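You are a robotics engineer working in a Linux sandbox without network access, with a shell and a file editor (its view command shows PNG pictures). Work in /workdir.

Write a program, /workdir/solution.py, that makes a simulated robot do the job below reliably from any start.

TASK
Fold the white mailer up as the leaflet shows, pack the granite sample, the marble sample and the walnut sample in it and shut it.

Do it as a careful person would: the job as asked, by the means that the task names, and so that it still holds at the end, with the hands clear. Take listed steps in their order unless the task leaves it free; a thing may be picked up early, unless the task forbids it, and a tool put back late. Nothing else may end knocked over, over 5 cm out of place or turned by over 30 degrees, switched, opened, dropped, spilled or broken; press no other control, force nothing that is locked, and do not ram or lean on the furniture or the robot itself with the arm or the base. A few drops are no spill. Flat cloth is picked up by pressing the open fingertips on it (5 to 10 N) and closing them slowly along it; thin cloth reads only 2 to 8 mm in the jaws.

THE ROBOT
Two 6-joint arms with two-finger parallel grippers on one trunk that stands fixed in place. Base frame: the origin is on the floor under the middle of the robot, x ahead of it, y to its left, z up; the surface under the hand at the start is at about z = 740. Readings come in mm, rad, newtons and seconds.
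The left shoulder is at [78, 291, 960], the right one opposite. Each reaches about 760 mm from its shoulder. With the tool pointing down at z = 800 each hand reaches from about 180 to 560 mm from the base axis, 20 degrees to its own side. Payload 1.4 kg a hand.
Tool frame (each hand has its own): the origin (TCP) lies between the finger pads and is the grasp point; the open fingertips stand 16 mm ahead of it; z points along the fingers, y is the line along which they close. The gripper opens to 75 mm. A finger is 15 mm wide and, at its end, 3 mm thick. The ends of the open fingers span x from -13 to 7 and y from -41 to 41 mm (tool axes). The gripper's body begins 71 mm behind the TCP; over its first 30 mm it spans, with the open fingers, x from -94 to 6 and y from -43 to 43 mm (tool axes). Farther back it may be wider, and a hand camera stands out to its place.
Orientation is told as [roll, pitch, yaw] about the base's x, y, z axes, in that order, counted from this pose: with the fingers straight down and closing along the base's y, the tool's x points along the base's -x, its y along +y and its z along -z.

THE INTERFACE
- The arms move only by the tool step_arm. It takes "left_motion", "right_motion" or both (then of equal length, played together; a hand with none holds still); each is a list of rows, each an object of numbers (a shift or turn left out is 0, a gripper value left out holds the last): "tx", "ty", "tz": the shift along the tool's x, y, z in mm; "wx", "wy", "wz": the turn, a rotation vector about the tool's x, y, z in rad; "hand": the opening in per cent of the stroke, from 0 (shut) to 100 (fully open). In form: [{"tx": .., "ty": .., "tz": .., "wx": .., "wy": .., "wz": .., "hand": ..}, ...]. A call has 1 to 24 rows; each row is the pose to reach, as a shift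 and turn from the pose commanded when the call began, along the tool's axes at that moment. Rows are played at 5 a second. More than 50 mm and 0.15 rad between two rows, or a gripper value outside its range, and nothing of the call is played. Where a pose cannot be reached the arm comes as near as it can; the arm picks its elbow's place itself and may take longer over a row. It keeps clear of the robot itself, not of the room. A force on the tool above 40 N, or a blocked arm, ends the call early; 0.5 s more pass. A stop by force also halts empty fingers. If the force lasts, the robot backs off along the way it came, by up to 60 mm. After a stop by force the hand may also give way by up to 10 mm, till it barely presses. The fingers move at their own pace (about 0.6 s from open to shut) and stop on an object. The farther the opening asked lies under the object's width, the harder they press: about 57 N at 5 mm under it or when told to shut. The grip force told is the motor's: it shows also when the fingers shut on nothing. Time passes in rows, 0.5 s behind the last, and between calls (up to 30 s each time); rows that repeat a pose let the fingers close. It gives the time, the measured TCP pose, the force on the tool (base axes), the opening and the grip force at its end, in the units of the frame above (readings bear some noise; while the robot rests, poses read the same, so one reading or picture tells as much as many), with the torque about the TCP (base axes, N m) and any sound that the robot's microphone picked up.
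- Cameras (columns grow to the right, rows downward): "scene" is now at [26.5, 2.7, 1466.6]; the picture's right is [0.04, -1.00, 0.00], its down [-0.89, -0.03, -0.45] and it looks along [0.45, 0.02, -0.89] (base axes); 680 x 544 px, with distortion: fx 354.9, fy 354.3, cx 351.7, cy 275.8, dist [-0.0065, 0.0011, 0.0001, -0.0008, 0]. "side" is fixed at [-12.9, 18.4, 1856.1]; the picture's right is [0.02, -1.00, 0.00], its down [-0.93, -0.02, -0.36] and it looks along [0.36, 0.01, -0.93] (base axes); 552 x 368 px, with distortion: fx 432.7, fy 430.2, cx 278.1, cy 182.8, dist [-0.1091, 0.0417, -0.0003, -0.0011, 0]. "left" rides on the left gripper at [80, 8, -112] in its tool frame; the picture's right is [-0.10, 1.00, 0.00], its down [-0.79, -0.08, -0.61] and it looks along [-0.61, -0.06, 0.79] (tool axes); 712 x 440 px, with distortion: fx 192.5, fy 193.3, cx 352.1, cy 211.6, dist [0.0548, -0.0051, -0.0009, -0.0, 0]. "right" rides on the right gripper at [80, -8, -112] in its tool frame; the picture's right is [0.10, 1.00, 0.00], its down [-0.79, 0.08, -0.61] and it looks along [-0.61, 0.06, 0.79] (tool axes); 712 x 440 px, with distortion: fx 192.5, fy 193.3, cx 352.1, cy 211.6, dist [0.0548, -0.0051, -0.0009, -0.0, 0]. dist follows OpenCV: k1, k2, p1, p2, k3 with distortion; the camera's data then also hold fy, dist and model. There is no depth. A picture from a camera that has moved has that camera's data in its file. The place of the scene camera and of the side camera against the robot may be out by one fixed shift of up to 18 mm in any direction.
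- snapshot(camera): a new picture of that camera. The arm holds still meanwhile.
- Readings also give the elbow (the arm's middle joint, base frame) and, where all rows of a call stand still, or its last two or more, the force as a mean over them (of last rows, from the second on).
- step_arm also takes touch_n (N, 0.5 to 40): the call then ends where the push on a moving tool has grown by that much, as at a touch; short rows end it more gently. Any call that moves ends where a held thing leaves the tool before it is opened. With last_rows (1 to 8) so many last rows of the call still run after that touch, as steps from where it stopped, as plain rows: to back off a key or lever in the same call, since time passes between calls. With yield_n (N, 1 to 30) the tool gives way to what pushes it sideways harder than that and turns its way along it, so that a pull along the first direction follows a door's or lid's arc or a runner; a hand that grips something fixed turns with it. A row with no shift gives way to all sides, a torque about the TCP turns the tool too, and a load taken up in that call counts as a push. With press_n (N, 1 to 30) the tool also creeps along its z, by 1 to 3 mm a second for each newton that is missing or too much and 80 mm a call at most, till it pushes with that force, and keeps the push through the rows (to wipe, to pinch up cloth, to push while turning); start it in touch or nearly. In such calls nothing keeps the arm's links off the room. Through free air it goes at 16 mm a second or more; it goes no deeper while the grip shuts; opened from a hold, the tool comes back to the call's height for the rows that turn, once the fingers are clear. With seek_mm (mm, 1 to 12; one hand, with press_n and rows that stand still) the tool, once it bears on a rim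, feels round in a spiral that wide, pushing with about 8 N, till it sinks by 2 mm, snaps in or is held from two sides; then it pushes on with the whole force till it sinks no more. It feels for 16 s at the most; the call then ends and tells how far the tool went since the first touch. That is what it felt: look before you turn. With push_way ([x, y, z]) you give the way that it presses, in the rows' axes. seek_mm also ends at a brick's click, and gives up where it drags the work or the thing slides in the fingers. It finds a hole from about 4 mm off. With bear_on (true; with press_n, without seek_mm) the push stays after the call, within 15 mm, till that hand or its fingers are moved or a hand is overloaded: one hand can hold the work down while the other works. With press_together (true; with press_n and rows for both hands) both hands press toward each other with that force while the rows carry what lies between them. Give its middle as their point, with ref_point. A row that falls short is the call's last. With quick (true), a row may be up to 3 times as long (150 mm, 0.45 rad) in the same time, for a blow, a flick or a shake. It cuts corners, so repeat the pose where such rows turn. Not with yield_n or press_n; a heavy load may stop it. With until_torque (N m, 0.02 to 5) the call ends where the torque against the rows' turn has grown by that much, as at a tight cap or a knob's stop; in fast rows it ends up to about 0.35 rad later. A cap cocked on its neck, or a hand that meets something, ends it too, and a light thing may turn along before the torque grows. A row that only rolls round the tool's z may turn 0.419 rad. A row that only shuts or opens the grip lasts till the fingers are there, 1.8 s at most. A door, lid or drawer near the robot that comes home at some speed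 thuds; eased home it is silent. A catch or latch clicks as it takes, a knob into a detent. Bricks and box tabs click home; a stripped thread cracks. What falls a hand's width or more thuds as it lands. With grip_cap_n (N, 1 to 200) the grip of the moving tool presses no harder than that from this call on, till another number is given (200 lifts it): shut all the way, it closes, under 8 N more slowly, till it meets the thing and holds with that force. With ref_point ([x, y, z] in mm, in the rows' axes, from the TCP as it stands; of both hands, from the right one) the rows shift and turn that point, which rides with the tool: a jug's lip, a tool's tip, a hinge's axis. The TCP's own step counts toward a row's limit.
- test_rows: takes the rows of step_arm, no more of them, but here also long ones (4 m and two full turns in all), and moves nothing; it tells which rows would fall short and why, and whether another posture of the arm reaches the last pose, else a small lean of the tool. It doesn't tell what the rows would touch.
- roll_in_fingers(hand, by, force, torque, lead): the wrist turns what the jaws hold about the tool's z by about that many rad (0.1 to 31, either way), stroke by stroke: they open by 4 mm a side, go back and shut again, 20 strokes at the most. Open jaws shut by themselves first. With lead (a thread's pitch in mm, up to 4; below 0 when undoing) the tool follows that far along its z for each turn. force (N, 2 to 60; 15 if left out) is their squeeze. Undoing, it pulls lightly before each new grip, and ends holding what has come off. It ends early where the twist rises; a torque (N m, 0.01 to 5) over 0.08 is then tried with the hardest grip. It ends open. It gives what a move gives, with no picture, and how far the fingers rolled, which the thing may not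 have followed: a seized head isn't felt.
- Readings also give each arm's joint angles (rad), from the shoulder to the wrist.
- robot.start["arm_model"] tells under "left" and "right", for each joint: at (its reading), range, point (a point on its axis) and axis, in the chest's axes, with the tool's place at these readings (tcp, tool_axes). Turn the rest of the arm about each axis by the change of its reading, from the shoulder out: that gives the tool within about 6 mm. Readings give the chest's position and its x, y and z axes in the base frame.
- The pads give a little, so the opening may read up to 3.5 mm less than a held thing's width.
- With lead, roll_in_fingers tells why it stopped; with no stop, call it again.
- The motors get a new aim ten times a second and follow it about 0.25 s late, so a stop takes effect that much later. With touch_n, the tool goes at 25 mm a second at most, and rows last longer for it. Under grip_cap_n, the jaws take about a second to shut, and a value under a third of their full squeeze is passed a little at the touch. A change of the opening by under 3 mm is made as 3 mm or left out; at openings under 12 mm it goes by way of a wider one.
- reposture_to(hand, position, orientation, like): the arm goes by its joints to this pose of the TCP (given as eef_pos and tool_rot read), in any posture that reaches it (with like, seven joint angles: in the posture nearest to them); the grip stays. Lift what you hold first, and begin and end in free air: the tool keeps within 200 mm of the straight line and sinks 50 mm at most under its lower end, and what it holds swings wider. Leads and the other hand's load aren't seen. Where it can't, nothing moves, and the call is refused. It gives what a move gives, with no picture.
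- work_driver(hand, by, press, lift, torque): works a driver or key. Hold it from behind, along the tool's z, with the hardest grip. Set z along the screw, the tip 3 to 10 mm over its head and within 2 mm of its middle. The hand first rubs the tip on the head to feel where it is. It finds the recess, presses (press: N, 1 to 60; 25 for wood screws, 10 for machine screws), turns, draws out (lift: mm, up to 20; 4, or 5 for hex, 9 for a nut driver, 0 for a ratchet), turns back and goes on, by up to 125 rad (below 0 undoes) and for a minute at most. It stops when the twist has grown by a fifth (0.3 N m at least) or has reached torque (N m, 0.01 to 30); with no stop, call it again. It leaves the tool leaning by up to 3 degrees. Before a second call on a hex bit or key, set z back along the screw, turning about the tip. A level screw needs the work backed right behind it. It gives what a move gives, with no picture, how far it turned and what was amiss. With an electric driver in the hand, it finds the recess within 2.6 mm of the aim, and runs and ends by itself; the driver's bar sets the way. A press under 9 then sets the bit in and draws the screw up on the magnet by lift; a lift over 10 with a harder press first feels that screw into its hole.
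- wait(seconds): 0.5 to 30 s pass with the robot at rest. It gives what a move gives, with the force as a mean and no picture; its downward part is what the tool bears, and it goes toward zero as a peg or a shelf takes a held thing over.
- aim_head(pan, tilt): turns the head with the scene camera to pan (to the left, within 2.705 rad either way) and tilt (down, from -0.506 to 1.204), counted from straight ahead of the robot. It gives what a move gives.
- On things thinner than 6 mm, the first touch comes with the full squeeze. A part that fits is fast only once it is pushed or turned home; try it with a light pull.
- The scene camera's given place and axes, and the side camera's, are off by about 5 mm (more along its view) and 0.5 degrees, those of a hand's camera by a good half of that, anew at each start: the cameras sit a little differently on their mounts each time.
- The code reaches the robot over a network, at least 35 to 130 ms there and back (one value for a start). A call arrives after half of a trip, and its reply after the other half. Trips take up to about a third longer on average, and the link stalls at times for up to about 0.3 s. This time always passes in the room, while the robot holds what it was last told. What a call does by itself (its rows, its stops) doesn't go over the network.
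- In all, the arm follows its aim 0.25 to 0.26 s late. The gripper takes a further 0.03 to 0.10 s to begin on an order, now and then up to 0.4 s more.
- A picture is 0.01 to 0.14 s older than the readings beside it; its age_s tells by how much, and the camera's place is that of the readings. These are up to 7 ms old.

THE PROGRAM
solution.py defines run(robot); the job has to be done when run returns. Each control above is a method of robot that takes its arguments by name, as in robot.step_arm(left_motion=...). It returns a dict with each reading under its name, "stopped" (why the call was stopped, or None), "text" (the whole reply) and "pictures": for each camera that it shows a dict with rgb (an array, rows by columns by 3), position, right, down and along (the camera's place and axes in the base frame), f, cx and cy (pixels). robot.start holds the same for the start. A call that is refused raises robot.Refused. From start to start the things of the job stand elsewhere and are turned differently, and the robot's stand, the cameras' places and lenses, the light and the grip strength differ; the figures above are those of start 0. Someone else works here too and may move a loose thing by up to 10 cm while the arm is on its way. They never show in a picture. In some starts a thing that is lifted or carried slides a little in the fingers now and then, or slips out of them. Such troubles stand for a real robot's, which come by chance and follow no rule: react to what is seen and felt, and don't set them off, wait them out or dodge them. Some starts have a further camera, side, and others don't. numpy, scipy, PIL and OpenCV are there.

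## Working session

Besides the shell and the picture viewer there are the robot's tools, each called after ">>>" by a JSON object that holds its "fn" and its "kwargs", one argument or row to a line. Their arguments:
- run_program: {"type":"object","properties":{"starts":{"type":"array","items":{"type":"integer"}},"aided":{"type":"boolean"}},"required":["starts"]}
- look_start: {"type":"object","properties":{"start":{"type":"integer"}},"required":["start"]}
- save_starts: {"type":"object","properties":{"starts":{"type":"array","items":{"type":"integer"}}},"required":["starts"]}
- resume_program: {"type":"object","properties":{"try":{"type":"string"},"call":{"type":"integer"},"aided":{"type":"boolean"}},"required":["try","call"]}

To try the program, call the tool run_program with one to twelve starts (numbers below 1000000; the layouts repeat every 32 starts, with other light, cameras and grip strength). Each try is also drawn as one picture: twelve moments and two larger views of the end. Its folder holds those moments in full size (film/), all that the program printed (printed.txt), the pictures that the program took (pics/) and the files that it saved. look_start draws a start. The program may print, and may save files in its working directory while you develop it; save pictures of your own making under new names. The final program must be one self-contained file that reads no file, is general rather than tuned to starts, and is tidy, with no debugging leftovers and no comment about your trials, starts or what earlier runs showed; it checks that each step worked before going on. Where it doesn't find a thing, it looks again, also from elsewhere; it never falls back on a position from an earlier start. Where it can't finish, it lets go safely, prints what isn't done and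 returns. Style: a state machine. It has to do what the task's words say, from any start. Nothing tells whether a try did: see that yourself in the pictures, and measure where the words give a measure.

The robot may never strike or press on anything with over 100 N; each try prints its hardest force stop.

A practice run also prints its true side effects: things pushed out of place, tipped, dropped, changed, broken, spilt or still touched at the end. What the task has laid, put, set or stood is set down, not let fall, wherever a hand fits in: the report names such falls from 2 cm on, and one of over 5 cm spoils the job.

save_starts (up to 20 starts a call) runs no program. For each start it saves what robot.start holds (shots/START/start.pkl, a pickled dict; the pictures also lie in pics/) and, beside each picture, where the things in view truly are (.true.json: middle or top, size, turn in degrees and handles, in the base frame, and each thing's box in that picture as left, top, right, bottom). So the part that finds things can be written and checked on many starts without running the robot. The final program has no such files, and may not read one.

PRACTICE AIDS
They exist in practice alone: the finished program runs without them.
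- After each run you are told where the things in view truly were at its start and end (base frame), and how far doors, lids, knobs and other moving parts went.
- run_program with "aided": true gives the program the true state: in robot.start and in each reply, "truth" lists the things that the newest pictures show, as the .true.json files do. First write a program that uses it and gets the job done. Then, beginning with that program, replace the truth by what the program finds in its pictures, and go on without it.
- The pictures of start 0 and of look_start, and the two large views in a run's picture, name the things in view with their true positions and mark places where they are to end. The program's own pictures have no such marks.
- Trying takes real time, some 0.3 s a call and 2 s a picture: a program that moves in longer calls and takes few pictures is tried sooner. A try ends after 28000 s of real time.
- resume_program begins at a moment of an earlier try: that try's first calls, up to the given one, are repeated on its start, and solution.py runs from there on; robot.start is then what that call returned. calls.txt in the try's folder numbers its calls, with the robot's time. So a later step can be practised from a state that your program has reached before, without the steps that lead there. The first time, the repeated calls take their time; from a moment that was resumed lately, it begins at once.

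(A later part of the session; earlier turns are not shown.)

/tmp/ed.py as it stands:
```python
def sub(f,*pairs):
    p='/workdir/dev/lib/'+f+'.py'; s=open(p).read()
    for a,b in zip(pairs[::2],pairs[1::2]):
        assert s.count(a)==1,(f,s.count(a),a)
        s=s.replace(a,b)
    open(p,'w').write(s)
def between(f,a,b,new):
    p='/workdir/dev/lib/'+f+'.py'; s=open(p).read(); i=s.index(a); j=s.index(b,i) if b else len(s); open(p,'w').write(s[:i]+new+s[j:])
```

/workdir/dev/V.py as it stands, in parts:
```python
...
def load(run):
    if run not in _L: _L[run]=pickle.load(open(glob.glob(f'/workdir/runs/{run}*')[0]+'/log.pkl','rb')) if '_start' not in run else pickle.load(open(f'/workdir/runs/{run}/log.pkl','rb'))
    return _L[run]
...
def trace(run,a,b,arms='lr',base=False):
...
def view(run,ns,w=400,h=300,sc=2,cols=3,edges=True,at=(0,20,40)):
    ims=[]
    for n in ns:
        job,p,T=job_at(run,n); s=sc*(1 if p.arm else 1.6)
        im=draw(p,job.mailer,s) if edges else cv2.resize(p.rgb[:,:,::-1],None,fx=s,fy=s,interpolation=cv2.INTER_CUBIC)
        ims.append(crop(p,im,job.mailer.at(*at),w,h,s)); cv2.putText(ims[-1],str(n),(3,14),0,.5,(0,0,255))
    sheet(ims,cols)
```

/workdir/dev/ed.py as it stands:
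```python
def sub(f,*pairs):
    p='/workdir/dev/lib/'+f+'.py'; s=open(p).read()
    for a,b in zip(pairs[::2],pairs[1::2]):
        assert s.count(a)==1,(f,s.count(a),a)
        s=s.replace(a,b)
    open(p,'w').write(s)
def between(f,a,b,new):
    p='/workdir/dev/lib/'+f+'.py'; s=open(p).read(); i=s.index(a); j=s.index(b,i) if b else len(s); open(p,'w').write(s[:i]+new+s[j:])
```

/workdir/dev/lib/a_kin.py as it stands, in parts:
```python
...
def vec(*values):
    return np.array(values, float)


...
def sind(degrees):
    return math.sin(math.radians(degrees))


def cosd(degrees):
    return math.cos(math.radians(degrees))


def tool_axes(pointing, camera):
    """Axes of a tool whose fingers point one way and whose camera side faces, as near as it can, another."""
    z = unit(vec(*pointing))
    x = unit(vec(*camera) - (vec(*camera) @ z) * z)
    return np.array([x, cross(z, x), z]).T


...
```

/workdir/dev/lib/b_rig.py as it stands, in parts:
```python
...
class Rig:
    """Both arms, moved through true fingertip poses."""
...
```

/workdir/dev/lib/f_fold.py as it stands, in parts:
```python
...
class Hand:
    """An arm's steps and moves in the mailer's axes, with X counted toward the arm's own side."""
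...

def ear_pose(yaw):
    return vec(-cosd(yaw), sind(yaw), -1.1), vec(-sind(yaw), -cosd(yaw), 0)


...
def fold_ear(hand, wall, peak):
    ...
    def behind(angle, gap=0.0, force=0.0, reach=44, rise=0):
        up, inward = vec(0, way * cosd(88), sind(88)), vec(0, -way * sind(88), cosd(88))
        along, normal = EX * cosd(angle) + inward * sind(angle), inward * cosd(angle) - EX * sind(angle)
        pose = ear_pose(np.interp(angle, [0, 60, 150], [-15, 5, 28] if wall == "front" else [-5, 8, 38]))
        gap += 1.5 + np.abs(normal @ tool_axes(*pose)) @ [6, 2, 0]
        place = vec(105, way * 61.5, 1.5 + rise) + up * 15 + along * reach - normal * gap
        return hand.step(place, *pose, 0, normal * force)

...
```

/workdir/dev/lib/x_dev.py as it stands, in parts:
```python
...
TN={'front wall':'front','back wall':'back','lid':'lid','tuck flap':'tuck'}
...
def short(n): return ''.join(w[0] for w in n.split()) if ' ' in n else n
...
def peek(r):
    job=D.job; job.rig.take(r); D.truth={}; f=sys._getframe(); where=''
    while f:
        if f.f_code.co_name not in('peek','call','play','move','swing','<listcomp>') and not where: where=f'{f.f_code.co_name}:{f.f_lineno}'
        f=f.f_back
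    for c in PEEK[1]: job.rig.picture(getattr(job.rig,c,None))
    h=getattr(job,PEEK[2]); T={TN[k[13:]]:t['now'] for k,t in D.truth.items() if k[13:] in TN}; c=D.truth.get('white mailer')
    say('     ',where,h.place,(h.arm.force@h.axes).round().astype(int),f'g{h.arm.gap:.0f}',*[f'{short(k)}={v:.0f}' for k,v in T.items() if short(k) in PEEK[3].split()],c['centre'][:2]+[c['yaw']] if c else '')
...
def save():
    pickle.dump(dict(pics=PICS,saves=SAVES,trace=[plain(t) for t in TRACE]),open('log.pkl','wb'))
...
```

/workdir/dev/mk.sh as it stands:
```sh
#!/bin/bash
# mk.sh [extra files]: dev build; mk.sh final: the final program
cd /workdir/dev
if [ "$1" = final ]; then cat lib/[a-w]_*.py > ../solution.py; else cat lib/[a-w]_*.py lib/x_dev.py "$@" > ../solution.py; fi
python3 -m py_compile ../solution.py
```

```bash
cd /workdir/dev; cat > /tmp/a.py <<'E'
exec(open('/workdir/dev/V.py').read())
print('start9 left'); trace('064_start9',456,502,'l')
E
python3 /tmp/a.py; awk -F'[][]' '$2>=452 && $2<=505' ../runs/064_start9/log.txt | cut -c1-200
```

```text
start9 left
456 l aim[242.6 -46.  130. ] at[241.  -44.9 130.4] F[-1 -1  0] g0
457 l aim[242.6 -46.  130. ] at[241.  -44.9 130.4] F[0 0 1] g0
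460 l aim[232.2 -10.2  62.6] at[231.1 -10.8  63.9] F[ 1 -5  0] g28
461 l aim[232.2 -10.2  10.6] at[232.2  -8.7  12.6] F[ 0 -1  3] g28
462 l aim[232.2 -10.2  10.6] at[232.6 -10.5  10.2] F[0 0 2] g28
463 l aim[232.2 -10.2   2.6] at[232.9 -11.5   1.6] F[-1  3 12] g28
464 l aim[222.2 -10.2   1.6] at[228.9 -12.4   1.3] F[ 9  1 18] g28
465 l aim[222.2 -10.2   1.6] at[228.5 -12.4   1.9] F[8 3 6] g29
466 l aim[198.9 -10.2  60.4] at[198.3 -12.   57.5] F[4 1 0] g28
467 l aim[183.  -10.1  71.8] at[177.9 -11.5  69.6] F[ 4 -1  0] g28
468 l aim[183.  -10.1  71.8] at[177.  -11.5  69.8] F[ 3 -1  0] g28
469 l aim[233.1 -10.2 100.8] at[232.6 -11.7  97.2] F[ 0  0 -1] g28
472 l aim[266.4 -10.8  60. ] at[266.7 -10.3  60.3] F[0 0 2] g0
473 l aim[227.4 -10.9   6. ] at[226.8 -11.    5.1] F[ 1  2 -3] g0
474 l aim[115.5 -11.2 100.9] at[115.  -11.3 100.3] F[ 5 -4  0] g75
475 l aim[ 95.2 -11.2  47.6] at[103.9 -13.3  47.4] F[2 0 3] g72
476 l aim[ 95.9 -11.2  23.4] at[108.1 -13.4  23.2] F[ 2 -1  4] g31
477 l aim[ 95.9 -11.2  23.4] at[108.1 -13.5  23.2] F[3 0 5] g31
478 l aim[ 93.2 -11.2  10. ] at[104.8 -13.8  11.5] F[ 2  0 11] g38
479 l aim[ 93.2 -11.2  10. ] at[104.1 -14.1  10. ] F[ 5 -5 11] g38
480 l aim[ 93.2 -11.2  10. ] at[105.  -13.1   9.9] F[ 5 -6 14] g38
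481 l aim[ 93.2 -11.2  10. ] at[105.5 -12.6   9.7] F[ 5 -7 14] g38
482 l aim[104.2 -11.2  12. ] at[108.7  -9.9  10.9] F[ 2 -1  7] g15
483 l aim[106.7 -11.2  13. ] at[100.5  -4.3  10.3] F[0 1 1] g6
484 l aim[109.4 -11.2   8. ] at[102.2  -2.8   5.3] F[-7  3  0] g15
485 l aim[106.7 -11.2  13. ] at[96.8 -2.8 11.6] F[-2  2 -1] g16
486 l aim[106.7 -11.2  13. ] at[101.2  -4.1  11.3] F[-1  2  1] g6
487 l aim[109.4 -11.2   8. ] at[124.5 -11.6   4.5] F[-1  1 13] g16
488 l aim[106.7 -11.2  13. ] at[100.8  -4.9   9.4] F[ 1 -1 -1] g16
489 l aim[106.7 -11.2  13. ] at[101.   -5.   10.7] F[ 2 -1 -1] g4
490 l aim[109.4 -11.2   8. ] at[115.6  -9.5   4.9] F[ 0 -2  8] g16
491 l aim[106.7 -11.2  13. ] at[100.8  -5.4   9.2] F[ 0  2 -2] g16
492 l aim[106.7 -11.2  13. ] at[99.3 -4.6 10.5] F[ 3 -2  0] g5
493 l aim[109.4 -11.2   8. ] at[121.5 -10.5   4.5] F[-1 -3 13] g16
494 l aim[106.7 -11.2  13. ] at[101.9  -5.9   9.6] F[ 0  1 -2] g16
495 l aim[106.4 -11.2  77. ] at[98.4 -4.8 76.2] F[0 0 2] g0
496 l aim[106.4 -11.2  77. ] at[105.6  -9.9  75.3] F[-4  2  0] g0
497 l aim[106.4 -11.2  77. ] at[105.9 -10.8  77.3] F[-3  3 -2] g0
498 l aim[105.9 -11.2 100. ] at[105.4 -11.1  99.1] F[ 0  0 -1] g0
499 l aim[244.1 -45.7 130. ] at[243.5 -45.3 130.1] F[-2  2 -2] g0
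500 l aim[244.1 -45.7 130. ] at[243.7 -45.9 129.7] F[0 3 0] g0
501 l aim[244.1 -45.7 130. ] at[243.7 -45.9 129.7] F[-1  1 -1] g0
502 l aim[244.1 -45.7 130. ] at[243.8 -45.9 129.7] F[-1  2 -1] g0
[452]    = [385.4 -16.1 -88.2]/[378. -17. -88.] front=91/81 back=91/70 lid=3/-1 lfe=96/93 lbe=87/83 rfe=98/93 rbe=96/90 rw=36/34 
[452] >>> left side  t=810 real=961
[454]    track 1 share 0.96 moved 3.1 [386.3 -18.2 -88.7]
[505]    = [386.9 -15.4 -88. ]/[379. -16. -88.] front=89/91 back=86/92 lbe=85/83 lo=9/7 lt=19/76 li=20/31 rfe=97/93 rbe=96/90 rw=35/34 
[505] >>> left side 1 t=912 real=1082
```

```bash
cd /workdir/dev; cat > /tmp/a.py <<'E'
exec(open('/workdir/dev/V.py').read())
view('064_start9',[429,430,451,452,458,471],w=520,h=380,sc=2.6,cols=3,at=(0,20,50))
L=load('064_start9'); last=None
for e in L['pics']:
    if 300<e['n']<545:
        T={short(TN[k[13:]]):round(t['now']) for k,t in e['truth'].items() if k[13:] in TN and 'now' in t and short(TN[k[13:]]) in('front','back','lid','lbe','lfe','lo','lt','li')}
        if T!=last: print(e['n'],e['cam'],T)
        last=T
E
python3 /tmp/a.py; for s in 21 13 2 5 10 12 14; do grep -A3 ">>> square walls" ../runs/064_start$s/log.txt | grep "  = " | cut -c50-200; grep -A6 ">>> right ears" ../runs/064_start$s/log.txt | grep "  = " | head -1| cut -c50-200; echo; done
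```

```text
301 right {'lfe': -41, 'front': 94, 'back': 0, 'lid': 0, 'lo': 0, 'lt': 0, 'lbe': 0, 'li': 0}
318 scene {'lfe': -41, 'front': 94, 'back': 0, 'lid': 0, 'lo': 0, 'lt': 1, 'lbe': 0, 'li': 0}
339 scene {'lfe': -41, 'front': 89, 'back': 92, 'lid': 1, 'lo': 0, 'lt': 1, 'lbe': 0, 'li': 0}
366 scene {'lfe': 94, 'front': 89, 'back': 92, 'lid': 1, 'lo': 0, 'lt': 1, 'lbe': 0, 'li': 0}
370 scene {'lfe': 94, 'front': 89, 'back': 92, 'lid': 1, 'lo': 0, 'lt': 1, 'lbe': 83, 'li': 0}
382 scene {'lfe': 93, 'front': 89, 'back': 92, 'lid': 1, 'lo': 0, 'lt': 1, 'lbe': 83, 'li': 0}
402 scene {'lfe': 93, 'front': 80, 'back': 72, 'lid': -1, 'lo': 0, 'lt': 1, 'lbe': 83, 'li': 0}
405 scene {'lfe': 93, 'front': 80, 'back': 75, 'lid': -1, 'lo': 0, 'lt': 1, 'lbe': 83, 'li': 0}
432 scene {'lfe': 93, 'front': 81, 'back': 70, 'lid': -1, 'lo': 0, 'lt': 1, 'lbe': 83, 'li': 0}
454 scene {'lfe': 93, 'front': 92, 'back': 92, 'lid': 1, 'lo': 0, 'lt': 1, 'lbe': 83, 'li': 0}
458 scene {'lfe': 93, 'front': 91, 'back': 92, 'lid': 1, 'lo': 0, 'lt': 1, 'lbe': 83, 'li': 0}
470 scene {'lfe': 93, 'front': 91, 'back': 92, 'lid': 1, 'lo': 0, 'lt': 30, 'lbe': 83, 'li': 1}
503 scene {'lfe': 90, 'front': 91, 'back': 92, 'lid': 1, 'lo': 7, 'lt': 76, 'lbe': 83, 'li': 31}
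507 scene {'lfe': 90, 'front': 91, 'back': 85, 'lid': 1, 'lo': 7, 'lt': 76, 'lbe': 83, 'li': 31}
538 scene {'lfe': 89, 'front': 91, 'back': 85, 'lid': 1, 'lo': 7, 'lt': 73, 'lbe': 83, 'li': 29}
ront=92/83 back=89/69 lid=5/1 lfe=100/92 lbe=86/84 lw=3/1 rfe=95/92 rbe=94/91 rw=36/36 
ront=82/82 back=69/85 lfe=97/92 lbe=85/84 rfe=94/92 rw=36/36 

ront=91/83 back=92/70 lfe=100/93 lbe=85/84 rfe=95/92 rw=35/36 
ront=82/82 back=70/86 lfe=97/93 lbe=85/84 rw=35/36 

ront=91/84 back=90/68 lfe=102/92 lbe=87/83 rfe=97/92 rbe=94/92 rw=34/34 
ront=84/82 back=67/86 lfe=101/92 lbe=86/83 rfe=94/92 rbe=94/92 rw=32/34 

ront=92/82 back=92/70 lid=3/0 lfe=98/93 lbe=88/85 rfe=96/93 rw=34/35 
ront=81/82 back=70/86 lfe=95/93 lbe=87/85 rfe=96/93 rw=31/35 

ront=93/82 back=92/69 lfe=96/92 lbe=87/85 rfe=96/93 rw=36/36 
ront=82/82 back=69/86 lfe=95/92 lbe=86/85 rfe=94/93 rbe=94/92 rw=31/36 

ront=92/82 back=90/69 tuck=4/0 lfe=100/93 lbe=89/83 rfe=97/93 rbe=96/91 rw=38/35 
ront=82/82 back=71/86 lfe=98/93 lbe=86/83 rfe=95/93 rbe=94/91 rw=35/35 

ront=92/81 back=91/69 lfe=95/92 lbe=89/86 rfe=96/93 rbe=94/92 rw=35/35 
ront=81/83 back=70/84 lfe=94/92 lbe=88/86 rfe=96/93 rbe=95/92 rw=37/35 
```

View /workdir/view/a.png

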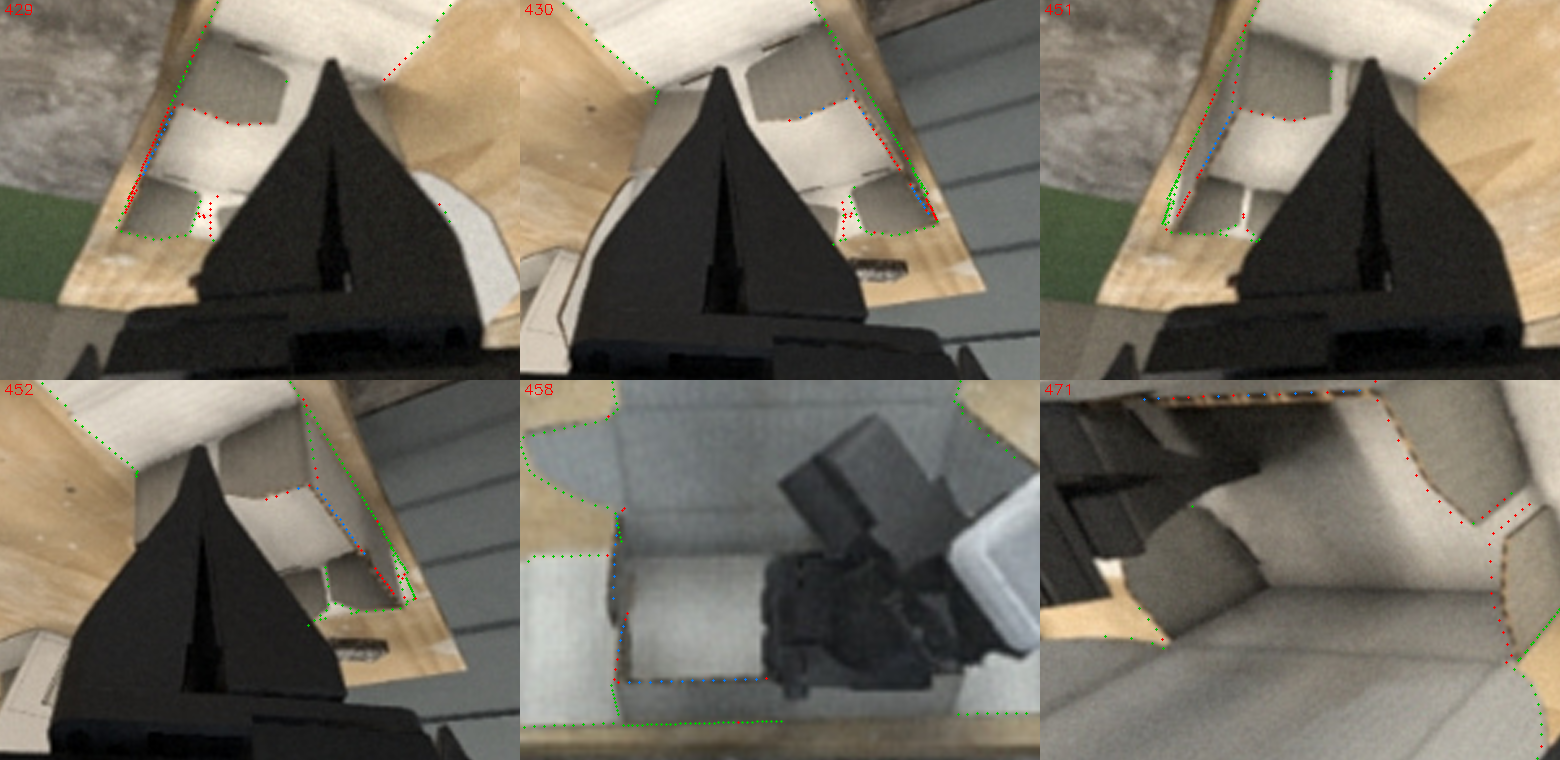

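```bash
cd /workdir/dev
cat res.py; grep -n "def track" -B2 -A62 lib/d_see.py; for s in 21 9 13 2 5 10 12 14; do python3 - <<E
exec(open('/workdir/dev/V.py').read())
L=load('064_start$s'); out=''
for n0,(name,_) in L['saves'].items():
    if name.endswith(' side') and len(out)<60:
        k='white mailer '+name.split()[0]+' wall top'
        e=[e for e in L['pics'] if e['n']>n0+12][0]; out+=f" {name} top={e['truth'][k]['now']:.0f}"
print($s,out)
E
done
```

```text
# res.py RUNDIR CALL [STOPSTATE] [extra.py]: dev build that resumes there
import sys,pickle,zlib,base64,os,glob
d=glob.glob(f'/workdir/runs/{sys.argv[1]}*')[0]; n=int(sys.argv[2]); name,s=pickle.load(open(d+'/log.pkl','rb'))['saves'][n]
open('/tmp/res_.py','w').write(f"RESUME={base64.b64encode(zlib.compress(pickle.dumps((n,name,s))))!r}\nSTOP={(sys.argv[3] if len(sys.argv)>3 else None)!r}\n")
os.system('/workdir/dev/mk.sh /tmp/res_.py '+' '.join(sys.argv[4:])); print(os.path.basename(d),n,name)
245-
246-
247:def track(pictures, mailer, doubts):
248-    """Fits the mailer to the pictures, trying out the doubtful folds. Gives the share of its edges that is found."""
249-    unsure = [name for low, _ in doubts for name in low]
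250-    for picture in pictures:
251-        picture.place, picture.axes = picture.camera()
252-    camera_spread = np.outer([1 + picture.strain / 4 for picture in pictures], [1, 1, 1, 0.003, 0.003, 0.003])
253-    fit(pictures, mailer, [], [10, 10, 3], camera_spread, (7, 5, 3, 2), ~edges_of(unsure))
254-    for _ in range(2 if len(doubts) > 1 else 1):
255-        for low, high in doubts:
256-            mailer.folds.update(scan(pictures, mailer, low, high))
257-        spread = [2, 2, 1] + [8 if name in unsure else 4 for name in NAMES[1:]]
258-        fit(pictures, mailer, NAMES[1:], spread, camera_spread, (4, 3, 2, 1.5))
259-    found, expected = support(pictures, mailer)
260-    return found / max(expected, 40)
261-
262-
263-# ---------------------------------------------------------------- calibration
264-
265-class Calibration:
266-    """Finds the errors of the arms and cameras from pictures of the flat blank."""
267-
268-    def __init__(self):
269-        self.sightings = []
270-
271-    def add(self, picture, blank):
272-        """Takes in a picture, if the blank's edges are well found in it."""
273-        known = sum(other.terms is picture.terms for other, *_ in self.sightings)
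274-        tries = [np.zeros(3)] + [way * axis for axis in np.eye(3) * 0.05 for way in (-1, 1)] * (known < 3)
275-        for nudge in tries:
276-            picture.place, picture.axes = picture.camera()
277-            picture.axes = picture.axes @ rot(nudge)
278-            reaches = (24, 16) * (known < 3) + (10, 6, 4, 2.5, 2, 2)
279-            information = fit([picture], blank.changed(), [], [1e-3] * 3, [15] * 3 + [0.07] * 3, reaches)
280-            found, expected = support([picture], blank)
281-            if found > max(60, 0.7 * expected):
282-                noise = np.linalg.inv(information[3:, 3:]) + np.diag([0.5 ** 2] * 3 + [0.002 ** 2] * 3)
283-                seen = blank.local(picture.place), blank.axes.T @ picture.axes
284-                sighting = picture, blank, seen, np.linalg.cholesky(np.linalg.inv(noise)).T
285-                self.sightings.append((*sighting, self.slopes(*sighting)))
286-                self.solve()
287-                return True
288-        return False
289-
290-    def forget(self, blank):
291-        """Drops the pictures of a blank that did not lie still."""
292-        for picture, *_ in self.sightings:
293-            picture.terms[:] = 0
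294-        self.sightings = [sighting for sighting in self.sightings if sighting[1] is not blank]
295-        if self.sightings:
296-            self.solve()
297-
298-    @staticmethod
299-    def misfit(picture, blank, seen, weights):
300-        place, axes = picture.camera()
301-        return weights @ np.concatenate([place - blank.at(*seen[0]), rotvec(axes @ (blank.axes @ seen[1]).T)])
302-
303-    def slopes(self, picture, blank, *rest):
304-        """The arrays of unknowns that bear on a sighting, their spreads, and its misfit's slopes for them."""
305-        now, blocks = self.misfit(picture, blank, *rest), []
306-        for values, spread in ((picture.terms, picture.spread), (blank.pose, vec(1e3, 1e3, 1e3))):
307-            columns = []
308-            for k, step in enumerate(np.minimum(spread / 100, 0.05)):
309-                values[k] += step
9  left side top=30 left side top=73 left side top=73 left side top=73Traceback (most recent call last):
  File "<stdin>", line 4, in <module>
AttributeError: 'NoneType' object has no attribute 'endswith'
Traceback (most recent call last):
  File "<stdin>", line 4, in <module>
AttributeError: 'NoneType' object has no attribute 'endswith'
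Traceback (most recent call last):
  File "<stdin>", line 4, in <module>
AttributeError: 'NoneType' object has no attribute 'endswith'
Traceback (most recent call last):
  File "<stdin>", line 6, in <module>
IndexError: list index out of range
Traceback (most recent call last):
  File "<stdin>", line 4, in <module>
AttributeError: 'NoneType' object has no attribute 'endswith'
Traceback (most recent call last):
  File "<stdin>", line 4, in <module>
AttributeError: 'NoneType' object has no attribute 'endswith'
Traceback (most recent call last):
  File "<stdin>", line 4, in <module>
AttributeError: 'NoneType' object has no attribute 'endswith'
```

```bash
cd /workdir/dev; cat > /tmp/x.py <<'E'
PEEK=(473,['scene','right'],'left','lo lt li lbe lfe back front')
_move=Hand.move
def move(self,steps,speed,brace=None,**o):
    if D.n>=473 and isinstance(steps,list) and self.arm.name=='left':
        for s in steps: _move(self,s,speed,brace,**o)
    else: _move(self,steps,speed,brace,**o)
Hand.move=move
def lock_side(worker): save(); raise Exception('end')
E
python3 res.py 064_start9 452 "flatten wing" /tmp/x.py
```

```text
064_start9 452 left side
```

>>> {"fn": "resume_program", "kwargs": {
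  "try": "064_start9",
  "call": 452,
  "aided": true
}}

```text
start 9: the program ran to its end; ended at 878 s after 74 calls; force stops 0; side effects: sample box is still touched; sample box left side is still touched; sample box left inner is still touched; picture: runs/065_start9/film.png
truly, at the start (base frame, mm): white mailer middle [471.0, -16.0, 741.0], turned -133.0 degrees; granite sample middle [417.0, 221.0, 749.0], turned 30.0 degrees; white mailer inside top [474.0, -19.0, 743.0], turned -133.0 degrees; marble sample middle [554.0, 263.0, 749.0], turned -104.0 degrees; walnut sample middle [708.0, -349.0, 749.0], turned 85.0 degrees; white mailer right front ear middle [314.0, -51.0, 741.0], turned to -0.0 degrees (shut 90.0, open 0.0); white mailer right outer wall middle [376.0, -119.0, 741.0], turned to 0.0 degrees (shut 90.0, open 0.0); white mailer right wall top middle [353.0, -145.0, 741.0], turned to 0.0 degrees (shut 90.0, open 0.0); white mailer right inner wall middle [330.0, -170.0, 741.0], turned to 0.0 degrees (shut 90.0, open 0.0); white mailer right back ear middle [449.0, -175.0, 741.0], turned to 0.0 degrees (shut 90.0, open 0.0); white mailer front wall middle [403.0, 47.0, 741.0], turned to 0.0 degrees (shut 90.0, open 0.0); white mailer back wall middle [540.0, -79.0, 741.0], turned to -0.0 degrees (shut 90.0, open 0.0); white mailer right lid wing middle [526.0, -230.0, 741.0], turned to 0.0 degrees (shut 90.0, open 0.0); white mailer left front ear middle [493.0, 144.0, 741.0], turned to -0.0 degrees (shut 90.0, open 0.0); white mailer lid middle [607.0, -141.0, 741.0], turned to -0.0 degrees (shut 90.0, open 0.0); white mailer left outer wall middle [566.0, 87.0, 741.0], turned to 0.0 degrees (shut 90.0, open 0.0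)
truly, at the end (base frame, mm): white mailer middle [379.0, -17.0, 741.0], turned -88.0 degrees; granite sample middle [418.0, 346.0, 749.0], turned 50.0 degrees; white mailer inside top [383.0, -16.0, 743.0], turned -88.0 degrees; marble sample middle [554.0, 263.0, 749.0], turned -104.0 degrees; walnut sample middle [491.0, -407.0, 749.0], turned 77.0 degrees; white mailer left inner wall middle [376.0, 71.0, 776.0], turned to 54.6 degrees (shut 90.0, open 0.0); white mailer left front ear middle [342.0, 86.0, 771.0], turned to 91.4 degrees (shut 90.0, open 0.0); white mailer left outer wall middle [375.0, 91.0, 773.0], turned to 90.4 degrees (shut 90.0, open 0.0); white mailer left wall top middle [375.0, 88.0, 804.0], turned to 98.9 degrees (shut 90.0, open 0.0); white mailer right front ear middle [348.0, -121.0, 771.0], turned to 93.4 degrees (shut 90.0, open 0.0); white mailer left back ear middle [411.0, 89.0, 773.0], turned to 90.0 degrees (shut 90.0, open 0.0); white mailer front wall middle [318.0, -19.0, 773.0], turned to 91.0 degrees (shut 90.0, open 0.0); white mailer right back ear middle [418.0, -120.0, 773.0], turned to 90.3 degrees (shut 90.0, open 0.0); white mailer right outer wall middle [383.0, -157.0, 741.0], turned to 0.0 degrees (shut 90.0, open 0.0); white mailer back wall middle [442.0, -15.0, 773.0], turned to 86.8 degrees (shut 90.0, open 0.0); white mailer left lid wing middle [442.0, 106.0, 865.0], turned to -1.4 degrees (shut 90.0, open 0.0)
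truly, parts that move: white mailer right front ear turns from 90 (shut) to 0 (open) degrees: -0 at the start, -73.1 to 158.4 on the way, 93.4 at the end; white mailer right outer wall turns from 90 (shut) to 0 (open) degrees: 0 at the start, -3.7 to 0.1 on the way, 0 at the end; white mailer right wall top turns from 90 (shut) to 0 (open) degrees: 0 at the start, -0.4 to 1 on the way, 0.2 at the end; white mailer right inner wall turns from 90 (shut) to 0 (open) degrees: 0 at the start, -0.1 to 1.8 on the way, 0.3 at the end; white mailer right back ear turns from 90 (shut) to 0 (open) degrees: 0 at the start, -50.3 to 153.3 on the way, 90.3 at the end; white mailer front wall turns from 90 (shut) to 0 (open) degrees: 0 at the start, 0 to 159.4 on the way, 91 at the end; white mailer back wall turns from 90 (shut) to 0 (open) degrees: -0 at the start, -0 to 153.7 on the way, 86.8 at the end; white mailer right lid wing turns from 90 (shut) to 0 (open) degrees: 0 at the start, 0 to 64 on the way, 34.5 at the end
end left side {'clear bench': 2, 'bring mailer': 3, 'place mailer': 3}
```

```bash
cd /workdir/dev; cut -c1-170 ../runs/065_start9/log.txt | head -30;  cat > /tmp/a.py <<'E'
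exec(open('/workdir/dev/V.py').read())
L=load('065_start9'); ns=[e['n'] for e in L['pics'] if e['cam']=='right' and e['n']>474]; print(ns)
view('065_start9',ns[3:15],w=380,h=300,sc=2.2,cols=4,edges=False,at=(-110,-10,65))
E
python3 /tmp/a.py
```

```text
[452] >>> left side  t=0 real=793
[454]    track 1 share 0.96 moved 3.4 [386.3 -18.6 -88.7]
[475]       raise_flat_side:1347 [225.2 -13.    5.4] [ 2  2 -2] g0 li=1 lt=27 front=91 back=92 lo=-0 lfe=93 [379.0, -17.0, -88.0]
[478]       raise_flat_side:1348 [214.9 -12.5  20.2] [ 3  3 -3] g0 li=2 lt=31 front=91 lo=0 back=92 lfe=93 lbe=83 [379.0, -17.0, -88.0]
[481]       raise_flat_side:1348 [209.2 -12.3  37.1] [ 1  2 -2] g0 li=3 lt=33 front=91 lo=7 back=92 lfe=93 lbe=83 [379.0, -17.0, -88.0]
[484]       raise_flat_side:1348 [197.4 -12.4  62. ] [ 2  2 -2] g0 li=5 lt=42 front=91 lo=15 back=91 lfe=93 lbe=83 [379.0, -17.0, -88.0]
[487]       raise_flat_side:1348 [184.2 -12.4  75.3] [ 1  1 -3] g20 li=6 lt=44 front=91 lo=29 back=89 lfe=93 lbe=83 [379.0, -17.0, -88.0]
[490]       raise_flat_side:1348 [172.1 -11.2  82.5] [ 2  2 -3] g50 li=9 lt=50 front=91 lo=39 back=88 lfe=93 lbe=84 [379.0, -17.0, -88.0]
[493]       raise_flat_side:1348 [159.4 -10.2  90.7] [ 2  0 -2] g75 li=9 lt=52 front=91 lo=53 lfe=93 back=87 lbe=85 [379.0, -17.0, -88.0]
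[496]       raise_flat_side:1348 [134.1 -10.6  99.7] [ 3  0 -3] g75 li=9 lt=51 front=91 lo=68 lfe=93 back=87 lbe=87 [379.0, -17.0, -88.0]
[499]       raise_flat_side:1348 [110.6 -11.  102.7] [ 2 -2  3] g75 li=9 lt=49 front=91 lo=83 lfe=93 back=87 lbe=89 [379.0, -17.0, -88.0]
[502]       raise_flat_side:1350 [ 97.9 -10.6  98. ] [ 3 -2  1] g75 li=9 lt=51 front=91 lo=89 lfe=93 lbe=90 back=87 [379.0, -17.0, -88.0]
[505]       raise_flat_side:1350 [ 91.1 -11.4  87.2] [-1  2  1] g75 li=10 lt=61 front=91 lo=90 lfe=93 lbe=90 back=87 [379.0, -17.0, -88.0]
[508]       raise_flat_side:1350 [ 89.1 -11.4  73.6] [0 1 2] g75 li=10 lt=75 lfe=93 lo=89 front=91 lbe=90 back=87 [379.0, -17.0, -88.0]
[511]       raise_flat_side:1350 [ 91.8 -11.1  59.3] [-1  0  2] g75 lt=92 li=10 lfe=93 lo=87 lbe=89 front=91 back=87 [379.0, -17.0, -88.0]
[514]       raise_flat_side:1350 [ 94.3 -10.6  48.4] [-1  1  4] g72 lt=93 li=21 lfe=93 lo=87 lbe=89 front=91 back=87 [379.0, -17.0, -88.0]
[517]       roll_side:1394 [ 91.2 -11.3  40.4] [ 2 -2  3] g56 li=27 lt=98 lfe=93 lo=88 lbe=89 front=91 back=87 [379.0, -17.0, -88.0]
[520]       roll_side:1394 [ 90.8 -10.4  32.8] [0 1 4] g42 li=39 lfe=92 lt=98 lo=89 lbe=90 front=91 back=87 [379.0, -17.0, -88.0]
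[523]       roll_side:1394 [96.1 -9.8 25.9] [ 1 -2  6] g29 li=55 lfe=92 lo=90 lt=99 lbe=90 front=91 back=87 [379.0, -17.0, -88.0]
[526]       ease:1020 [96.  -9.9 25.9] [ 1 -3  5] g29 li=55 lfe=91 lo=90 lt=99 lbe=90 front=91 back=87 [379.0, -17.0, -88.0]
[526] Traceback (most recent call last):
  File "solution.py", line 2163, in run
    perform(job,name); name=next_state(job,name)
    ~~~~~~~^^^^^^^^^^
  File "solution.py", line 2141, in perform
    try: _perform(job,name)
         ~~~~~~~~^^^^^^^^^^
  File "solution.py", line 2038, in perform
    state.act(job, job.tries[name] - 1)
    ~~~~~~~~~^^^^^^^^^^^^^^^^^^^^^^^^^^
[475, 478, 481, 484, 487, 490, 493, 496, 499, 502, 505, 508, 511, 514, 517, 520, 523, 526]
```

View /workdir/view/a.png

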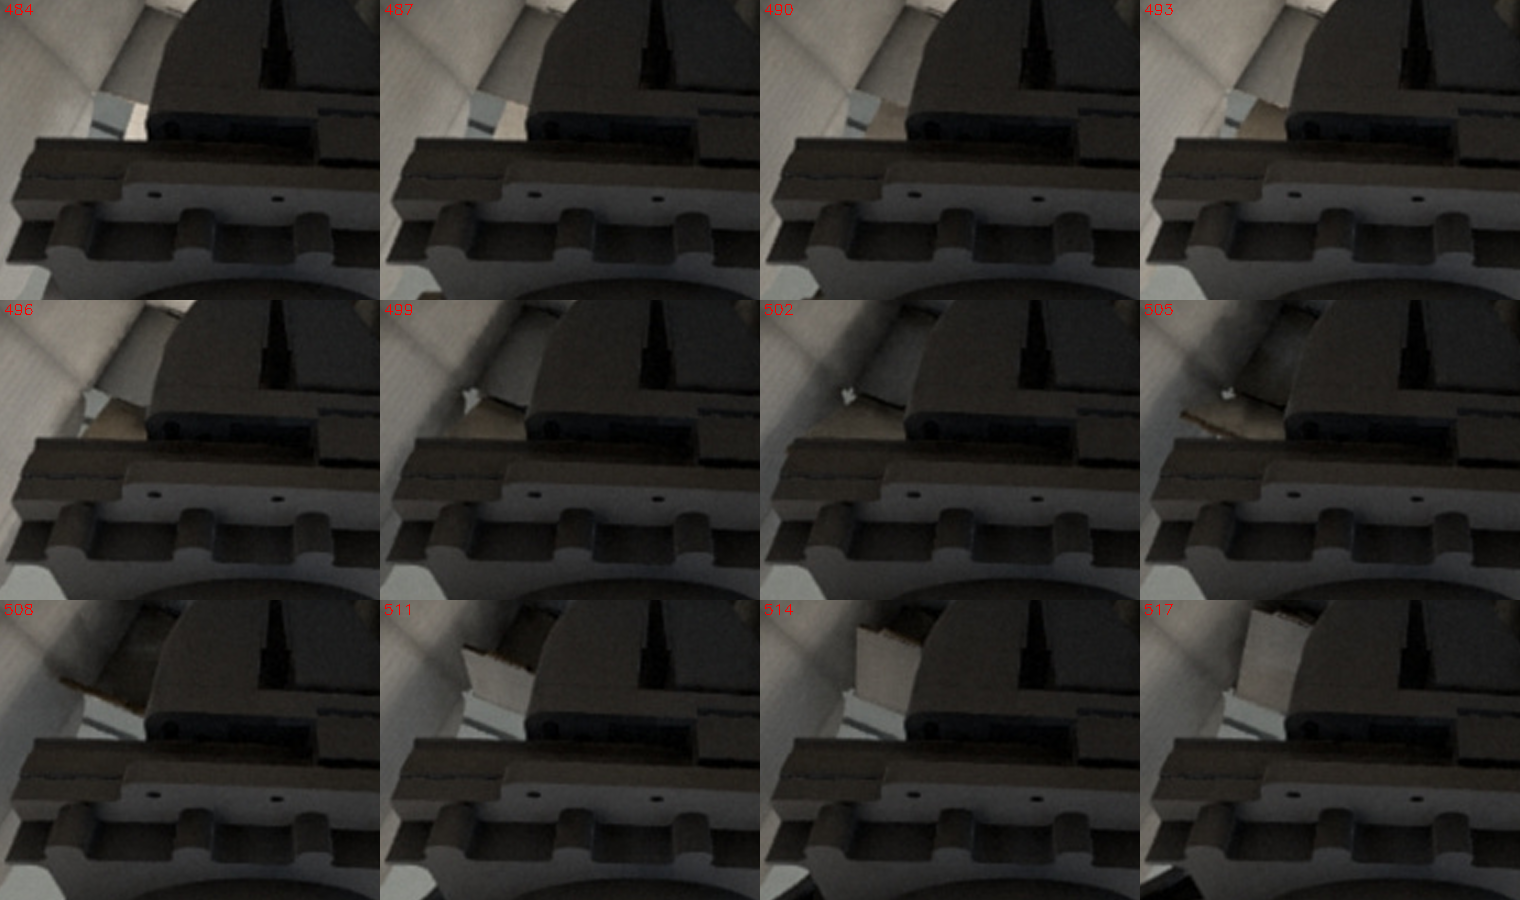

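```bash
cd /workdir/dev; cat > /tmp/a.py <<'E'
exec(open('/workdir/dev/V.py').read())
for run in ('064_start9','064_start12','064_start2'):
    L=load(run); S=sorted((n,name) for n,(name,_) in L['saves'].items() if name)
    for (n0,name),(n1,_) in zip(S,S[1:]):
        if name.endswith('ears'):
            w=[t[1][0] for t in L['trace'] if n0<t[1][0]<n1 and t[1][1]=='wait']
            print(run,name,w)
            for n in w[1:]: trace(run,n,n,name[0])
E
python3 /tmp/a.py; grep -h -o "left back ear turns[^;]*" ../runs/06[4]*/printed.txt | head; grep -n "def leaned" -A22 lib/a_kin.py
```

```text
064_start9 left ears [348, 354, 360]
354 l aim[ 66.8 -36.3  17.4] at[ 66.4 -40.9  16.3] F[1 2 0] g0
360 l aim[65.9 38.7 17.3] at[72.5 41.7 13.3] F[ 5 -2  1] g0
064_start9 right ears [410, 416, 422]
416 r aim[ 68.1 -36.8  17.4] at[ 67.8 -40.4  15.9] F[0 1 0] g0
422 r aim[67.1 38.2 17.3] at[67.3 43.  19.5] F[ 2 -2  1] g0
064_start12 left ears [284, 290, 296]
290 l aim[ 67.  -36.8  17.4] at[ 67.  -40.6  16.8] F[ 2  2 -1] g0
296 l aim[66.3 38.2 17.3] at[72.9 42.1 14.4] F[5 0 0] g0
064_start12 right ears [332, 338, 344]
338 r aim[ 67.  -36.3  17.4] at[ 66.6 -40.6  16.3] F[1 0 1] g0
344 r aim[66.  38.7 17.3] at[66.4 42.9 19.9] F[ 2 -1  2] g0
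064_start2 left ears [277, 283, 289]
283 l aim[ 67.2 -36.5  17.4] at[ 67.2 -40.2  16.6] F[ 1  3 -2] g0
289 l aim[66.3 38.6 17.3] at[73.1 41.6 14.2] F[ 5 -2 -1] g0
064_start2 right ears [307, 313, 319]
313 r aim[ 67.2 -36.3  17.4] at[ 66.6 -40.5  16.6] F[2 2 0] g0
319 r aim[66.4 38.7 17.3] at[66.6 43.1 19.8] F[ 2 -3  2] g0
236:    def leaned(self, step, headroom=0.0):
237-        """The step, with the fingers leaning out or in as far as the reach, there and so much higher, calls for."""
238-        axis = cross(unit((step.p - self.base) * [1, 1, 0]), EZ)
239-        for degrees in sorted(range(-21, 46, 3), key=abs):
240-            tried = step._replace(R=turn(axis, degrees) @ step.R)
241-            if all(self.reaches(lifted(tried, height)) for height in {0.0, headroom}):
242-                return tried
243-        return step
244-
245-    def resync(self):
246-        """Takes the measured pose for the commanded one, as the robot does after a stop; that is only nearly true."""
247-        grip = self.gap if self.aim is None else self.aim.grip
248-        self.command, self.aim, self.trim = self.read, self.pose()._replace(grip=grip), np.zeros(3)
249-        self.adrift = True
```

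```bash
cd /workdir/dev; cat > /tmp/a.py <<'E'
exec(open('/workdir/dev/L.py').read())
S=np.arange(0,75,2.0); back=np.interp(S,[0,51,71,80],[-6,-50,-90,-94]); th=np.interp(S,[0,26,71],[2,9,22])
P=np.array([(b+(6-b)*u,w*t,-s) for s,b,t in zip(S,back,th) for u in np.linspace(0,1,12) for w in(-1,0,1)])
def test(angle,yaw,roll,reach,steep=1.1):
    along=vec(cosd(angle),-sind(angle),0); normal=vec(-sind(angle),-cosd(angle),0)
    R=tool_axes(vec(-cosd(yaw),sind(yaw),-steep),vec(-sind(yaw+roll),-cosd(yaw+roll),0))
    gap=1.5+np.abs(normal@R)@[6,2,0]; tip=vec(105,61.5,16.5)+along*reach-normal*gap
    Q=tip+P@R.T; rel=Q-vec(105,61.5,0); low=Q[:,2]<63
    a=rel@along; d=-(rel@normal)
    near=low&(a>-3)&(a<reach-12)
    corner=np.hypot(rel[low,0],rel[low,1]).min()
    fe=np.linalg.norm(np.stack([Q[:,0]-103,np.maximum(Q[:,1]+2,0),np.maximum(Q[:,2]-60,0)],1),axis=1).min()
    wing=np.linalg.norm(np.stack([np.maximum(Q[:,0]-150,0),Q[:,1]-61.5,np.maximum(68-Q[:,2],0)],1),axis=1).min()
    return f'ear {d[near].min():5.1f} corner {corner:5.1f} front-ear {fe:5.1f} wing {wing:5.1f}'
for a in [(155,38,0,44),(155,38,0,50),(155,45,0,44),(155,38,15,44),(155,38,25,44),(155,42,20,46),(155,38,35,44),(155,45,25,46),(155,50,0,44,1.4),(155,45,25,46,1.4),(155,50,15,46,1.4)]: print(a,test(*a))
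E
python3 /tmp/a.py; sed -n 1,60p off.py
```

```text
(155, 38, 0, 44) ear   1.7 corner   2.5 front-ear   3.5 wing   0.2
(155, 38, 0, 50) ear   1.7 corner   2.6 front-ear   0.5 wing   0.4
(155, 45, 0, 44) ear   2.7 corner   7.3 front-ear   0.4 wing   0.1
(155, 38, 15, 44) ear   2.5 corner   6.0 front-ear   0.3 wing   0.7
(155, 38, 25, 44) ear   2.7 corner   8.4 front-ear   0.2 wing   0.6
(155, 42, 20, 46) ear   3.0 corner  10.1 front-ear   0.1 wing   0.1
(155, 38, 35, 44) ear   3.3 corner  11.0 front-ear   0.2 wing   6.3
(155, 45, 25, 46) ear   3.6 corner  13.4 front-ear   0.2 wing   5.5
(155, 50, 0, 44, 1.4) ear   2.5 corner   6.5 front-ear   0.8 wing   0.1
(155, 45, 25, 46, 1.4) ear   3.2 corner  11.5 front-ear   1.5 wing   1.6
(155, 50, 15, 46, 1.4) ear   3.6 corner  11.6 front-ear   1.8 wing   0.2
# offline kinematic + clearance check: python3 dev/off.py x y yaw [clear]
exec(open('/workdir/dev/L.py').read())
from scipy.spatial import cKDTree
def cloud(g,side):
    P=[];tag=[]
    for s in range(0,72,6):
        xb=np.interp(s,[0,51,71],[-6,-50,-90]); t=np.interp(s,[0,26,71],[2,9,22])
        for x in np.linspace(xb,6,max(2,int((6-xb)/10))):
            for sg in(1,-1): P+= [(x,sg*(g/2+t),-s),(x,sg*g/2,-s)]; tag+=['tip' if s<25 else 'finger']*2
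    for s in(87,102,117):
        for x in np.linspace(-94,6,8):
            for y in np.linspace(-43,43,7): P.append((x,y,-s)); tag.append('body')
    for s in range(125,220,15):
        for a in range(0,360,30): r=32 if s<160 else 42; P.append((-44+r*cosd(a),r*sind(a),-s)); tag.append('motor')
    for d in np.array(np.meshgrid(*[[-1,0,1]]*3)).reshape(3,-1).T: P.append(vec(80,8*side,-132)+d*16); tag.append('cam')
    for t in np.linspace(0,1,6): P.append(vec(-10,0,-150)*t+vec(70,8*side,-140)*(1-t)); tag.append('cam')
    return np.array(P),np.array(tag)
GRID={}
for n,(par,cr,way,poly) in PANELS.items():
    c=np.array(poly,np.float32); lo,hi=c.min(0),c.max(0)
    g=[(x,y,1.5) for x in np.arange(lo[0],hi[0]+1,4) for y in np.arange(lo[1],hi[1]+1,4) if cv2.pointPolygonTest(c,(float(x),float(y)),False)>=0]
    GRID[n]=np.array(g+[(*p,1.5) for p in poly])
class Fake:
    Refused=RuntimeError
    def __init__(s,clear=False,st=0):
        st=start(st); s.worst={}; s.clear=clear; s.low=[]; s.trees=None,None
        s.pose={n:(vec(*st[n+'_eef_pos']),Rotation.from_euler('xyz',st[n+'_tool_rot']).as_matrix()@DOWN) for n in('left','right')}; s.gap=dict(left=75,right=75)
        s.start=s.reply(); s.rows=0; s.calls=0; s.mingap=0
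    def reply(s):
        r=dict(stopped=None,text='',clock=0)
        for n,(p,R) in s.pose.items():
            q=inverse(1 if n=='left' else -1,p,R)
            r.update({n+'_eef_pos':list(p),n+'_tool_rot':list(Rotation.from_matrix(R@DOWN.T).as_euler('xyz')),n+'_joint angles':list(np.insert(q,2,0)),n+'_contact_force':[0,0,0],n+'_finger_gap':s.gap[n],n+'_finger_force':0})
        return r
    def note(s,k,v):
        if v<s.worst.get(k,1e9): s.worst[k]=v
    def check(s,moving,free):
        C={}
        for n,(p,R) in s.pose.items():
            side=1 if n=='left' else -1; q=inverse(side,p,R); s.note(n[0]+' joint%d'%np.minimum(q-JOINT_LOW,JOINT_HIGH-q).argmin(),joint_room(q)*100); s.note(n[0]+' keepout',body_room(side,q))
            if not s.clear: continue
            pts=forward(side,q)[2]; P,tag=cloud(s.gap[n],side); P=(P+TIP)@R.T+p
            for i,j,r in((2,3,38),(3,4,42)):
                ax=unit(pts[j]-pts[i]); u=unit(cross(ax,EZ+.01)); v=cross(ax,u)
                Q=[pts[i]+(pts[j]-pts[i])*t+r*(u*cosd(b)+v*sind(b)) for t in np.linspace(0,1.1,14 if i==2 else 5) for b in range(0,360,40)]
                P=np.vstack([P,Q]); tag=np.concatenate([tag,['arm']*len(Q)])
            C[n]=P,tag; s.note(n[0]+' table',P[(tag!='tip')&(tag!='finger'),2].min()-740); s.low.append(P[P[:,2]<740+26])
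        def links(n):
            p,R=s.pose[n]; side=1 if n=='left' else -1; pts=forward(side,inverse(side,p,R))[2]; t=np.linspace(0,1,12)[:,None]
            return np.vstack([a+(b-a)*t for a,b in((pts[2],pts[3]),(pts[3],pts[4]),(pts[4],p+R@[-44,0,-120]))])
        s.note('links',cdist(links('left'),links('right')).min()-130)
        if not s.clear: return
        s.note('hands',cKDTree(C['left'][0]).query(C['right'][0])[0].min())
        box=s.job.mailer; key=str((box.pose,box.folds))
        if s.trees[0]!=key: s.trees=key,{pn:cKDTree(box.points(pn,g)) for pn,g in GRID.items()}
        for pn,T in s.trees[1].items():
            for n in moving:
                P,tag=C[n]
                if not free: P,tag=P[(tag!='tip')&(tag!='finger')],tag[(tag!='tip')&(tag!='finger')]
                d=T.query(P,distance_upper_bound=30)[0]
```

```bash
cd /workdir/dev; cat > /tmp/e.py <<'E'
exec(open('/workdir/dev/ed.py').read())
sub('f_fold','''def ear_pose(yaw):
    return vec(-cosd(yaw), sind(yaw), -1.1), vec(-sind(yaw), -cosd(yaw), 0)
''','''def ear_pose(yaw, roll=0.0):
    return vec(-cosd(yaw), sind(yaw), -1.1), vec(-sind(yaw + roll), -cosd(yaw + roll), 0)
''',
'''        pose = ear_pose(np.interp(angle, [0, 60, 150], [-15, 5, 28] if wall == "front" else [-5, 8, 38]))
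''','''        yaws, roll = ([-15, 5, 28], 0) if wall == "front" else ([-5, 8, 38], 25)
        pose = ear_pose(np.interp(angle, [0, 60, 150], yaws), np.interp(angle, [90, 150], [0, roll]))
''')
E
python3 /tmp/e.py && python3 off.py 382 -10 -90 clear | grep -i "ears" | cut -c1-400
cat > /tmp/x.py <<'E'
_wait=Rig.wait
def wait(self,s):
    _wait(self,s)
    if s==6:
        global PEEK; PEEK=(1e9,['scene','left','right'],'left' if D.job.tries['right ears']==0 else 'right','lbe lfe rbe rfe back front lid lw'); peek(self.reply)
Rig.wait=wait
E
python3 res.py 064_start9 337 "place mailer" /tmp/x.py
```

```text
left ears : r.body~front=4 l.body~lw=1 l.body~lfe=1
right ears : r.body~rw=2 r.body~rfe=5 l.body~front=2
064_start9 337 left ears
```

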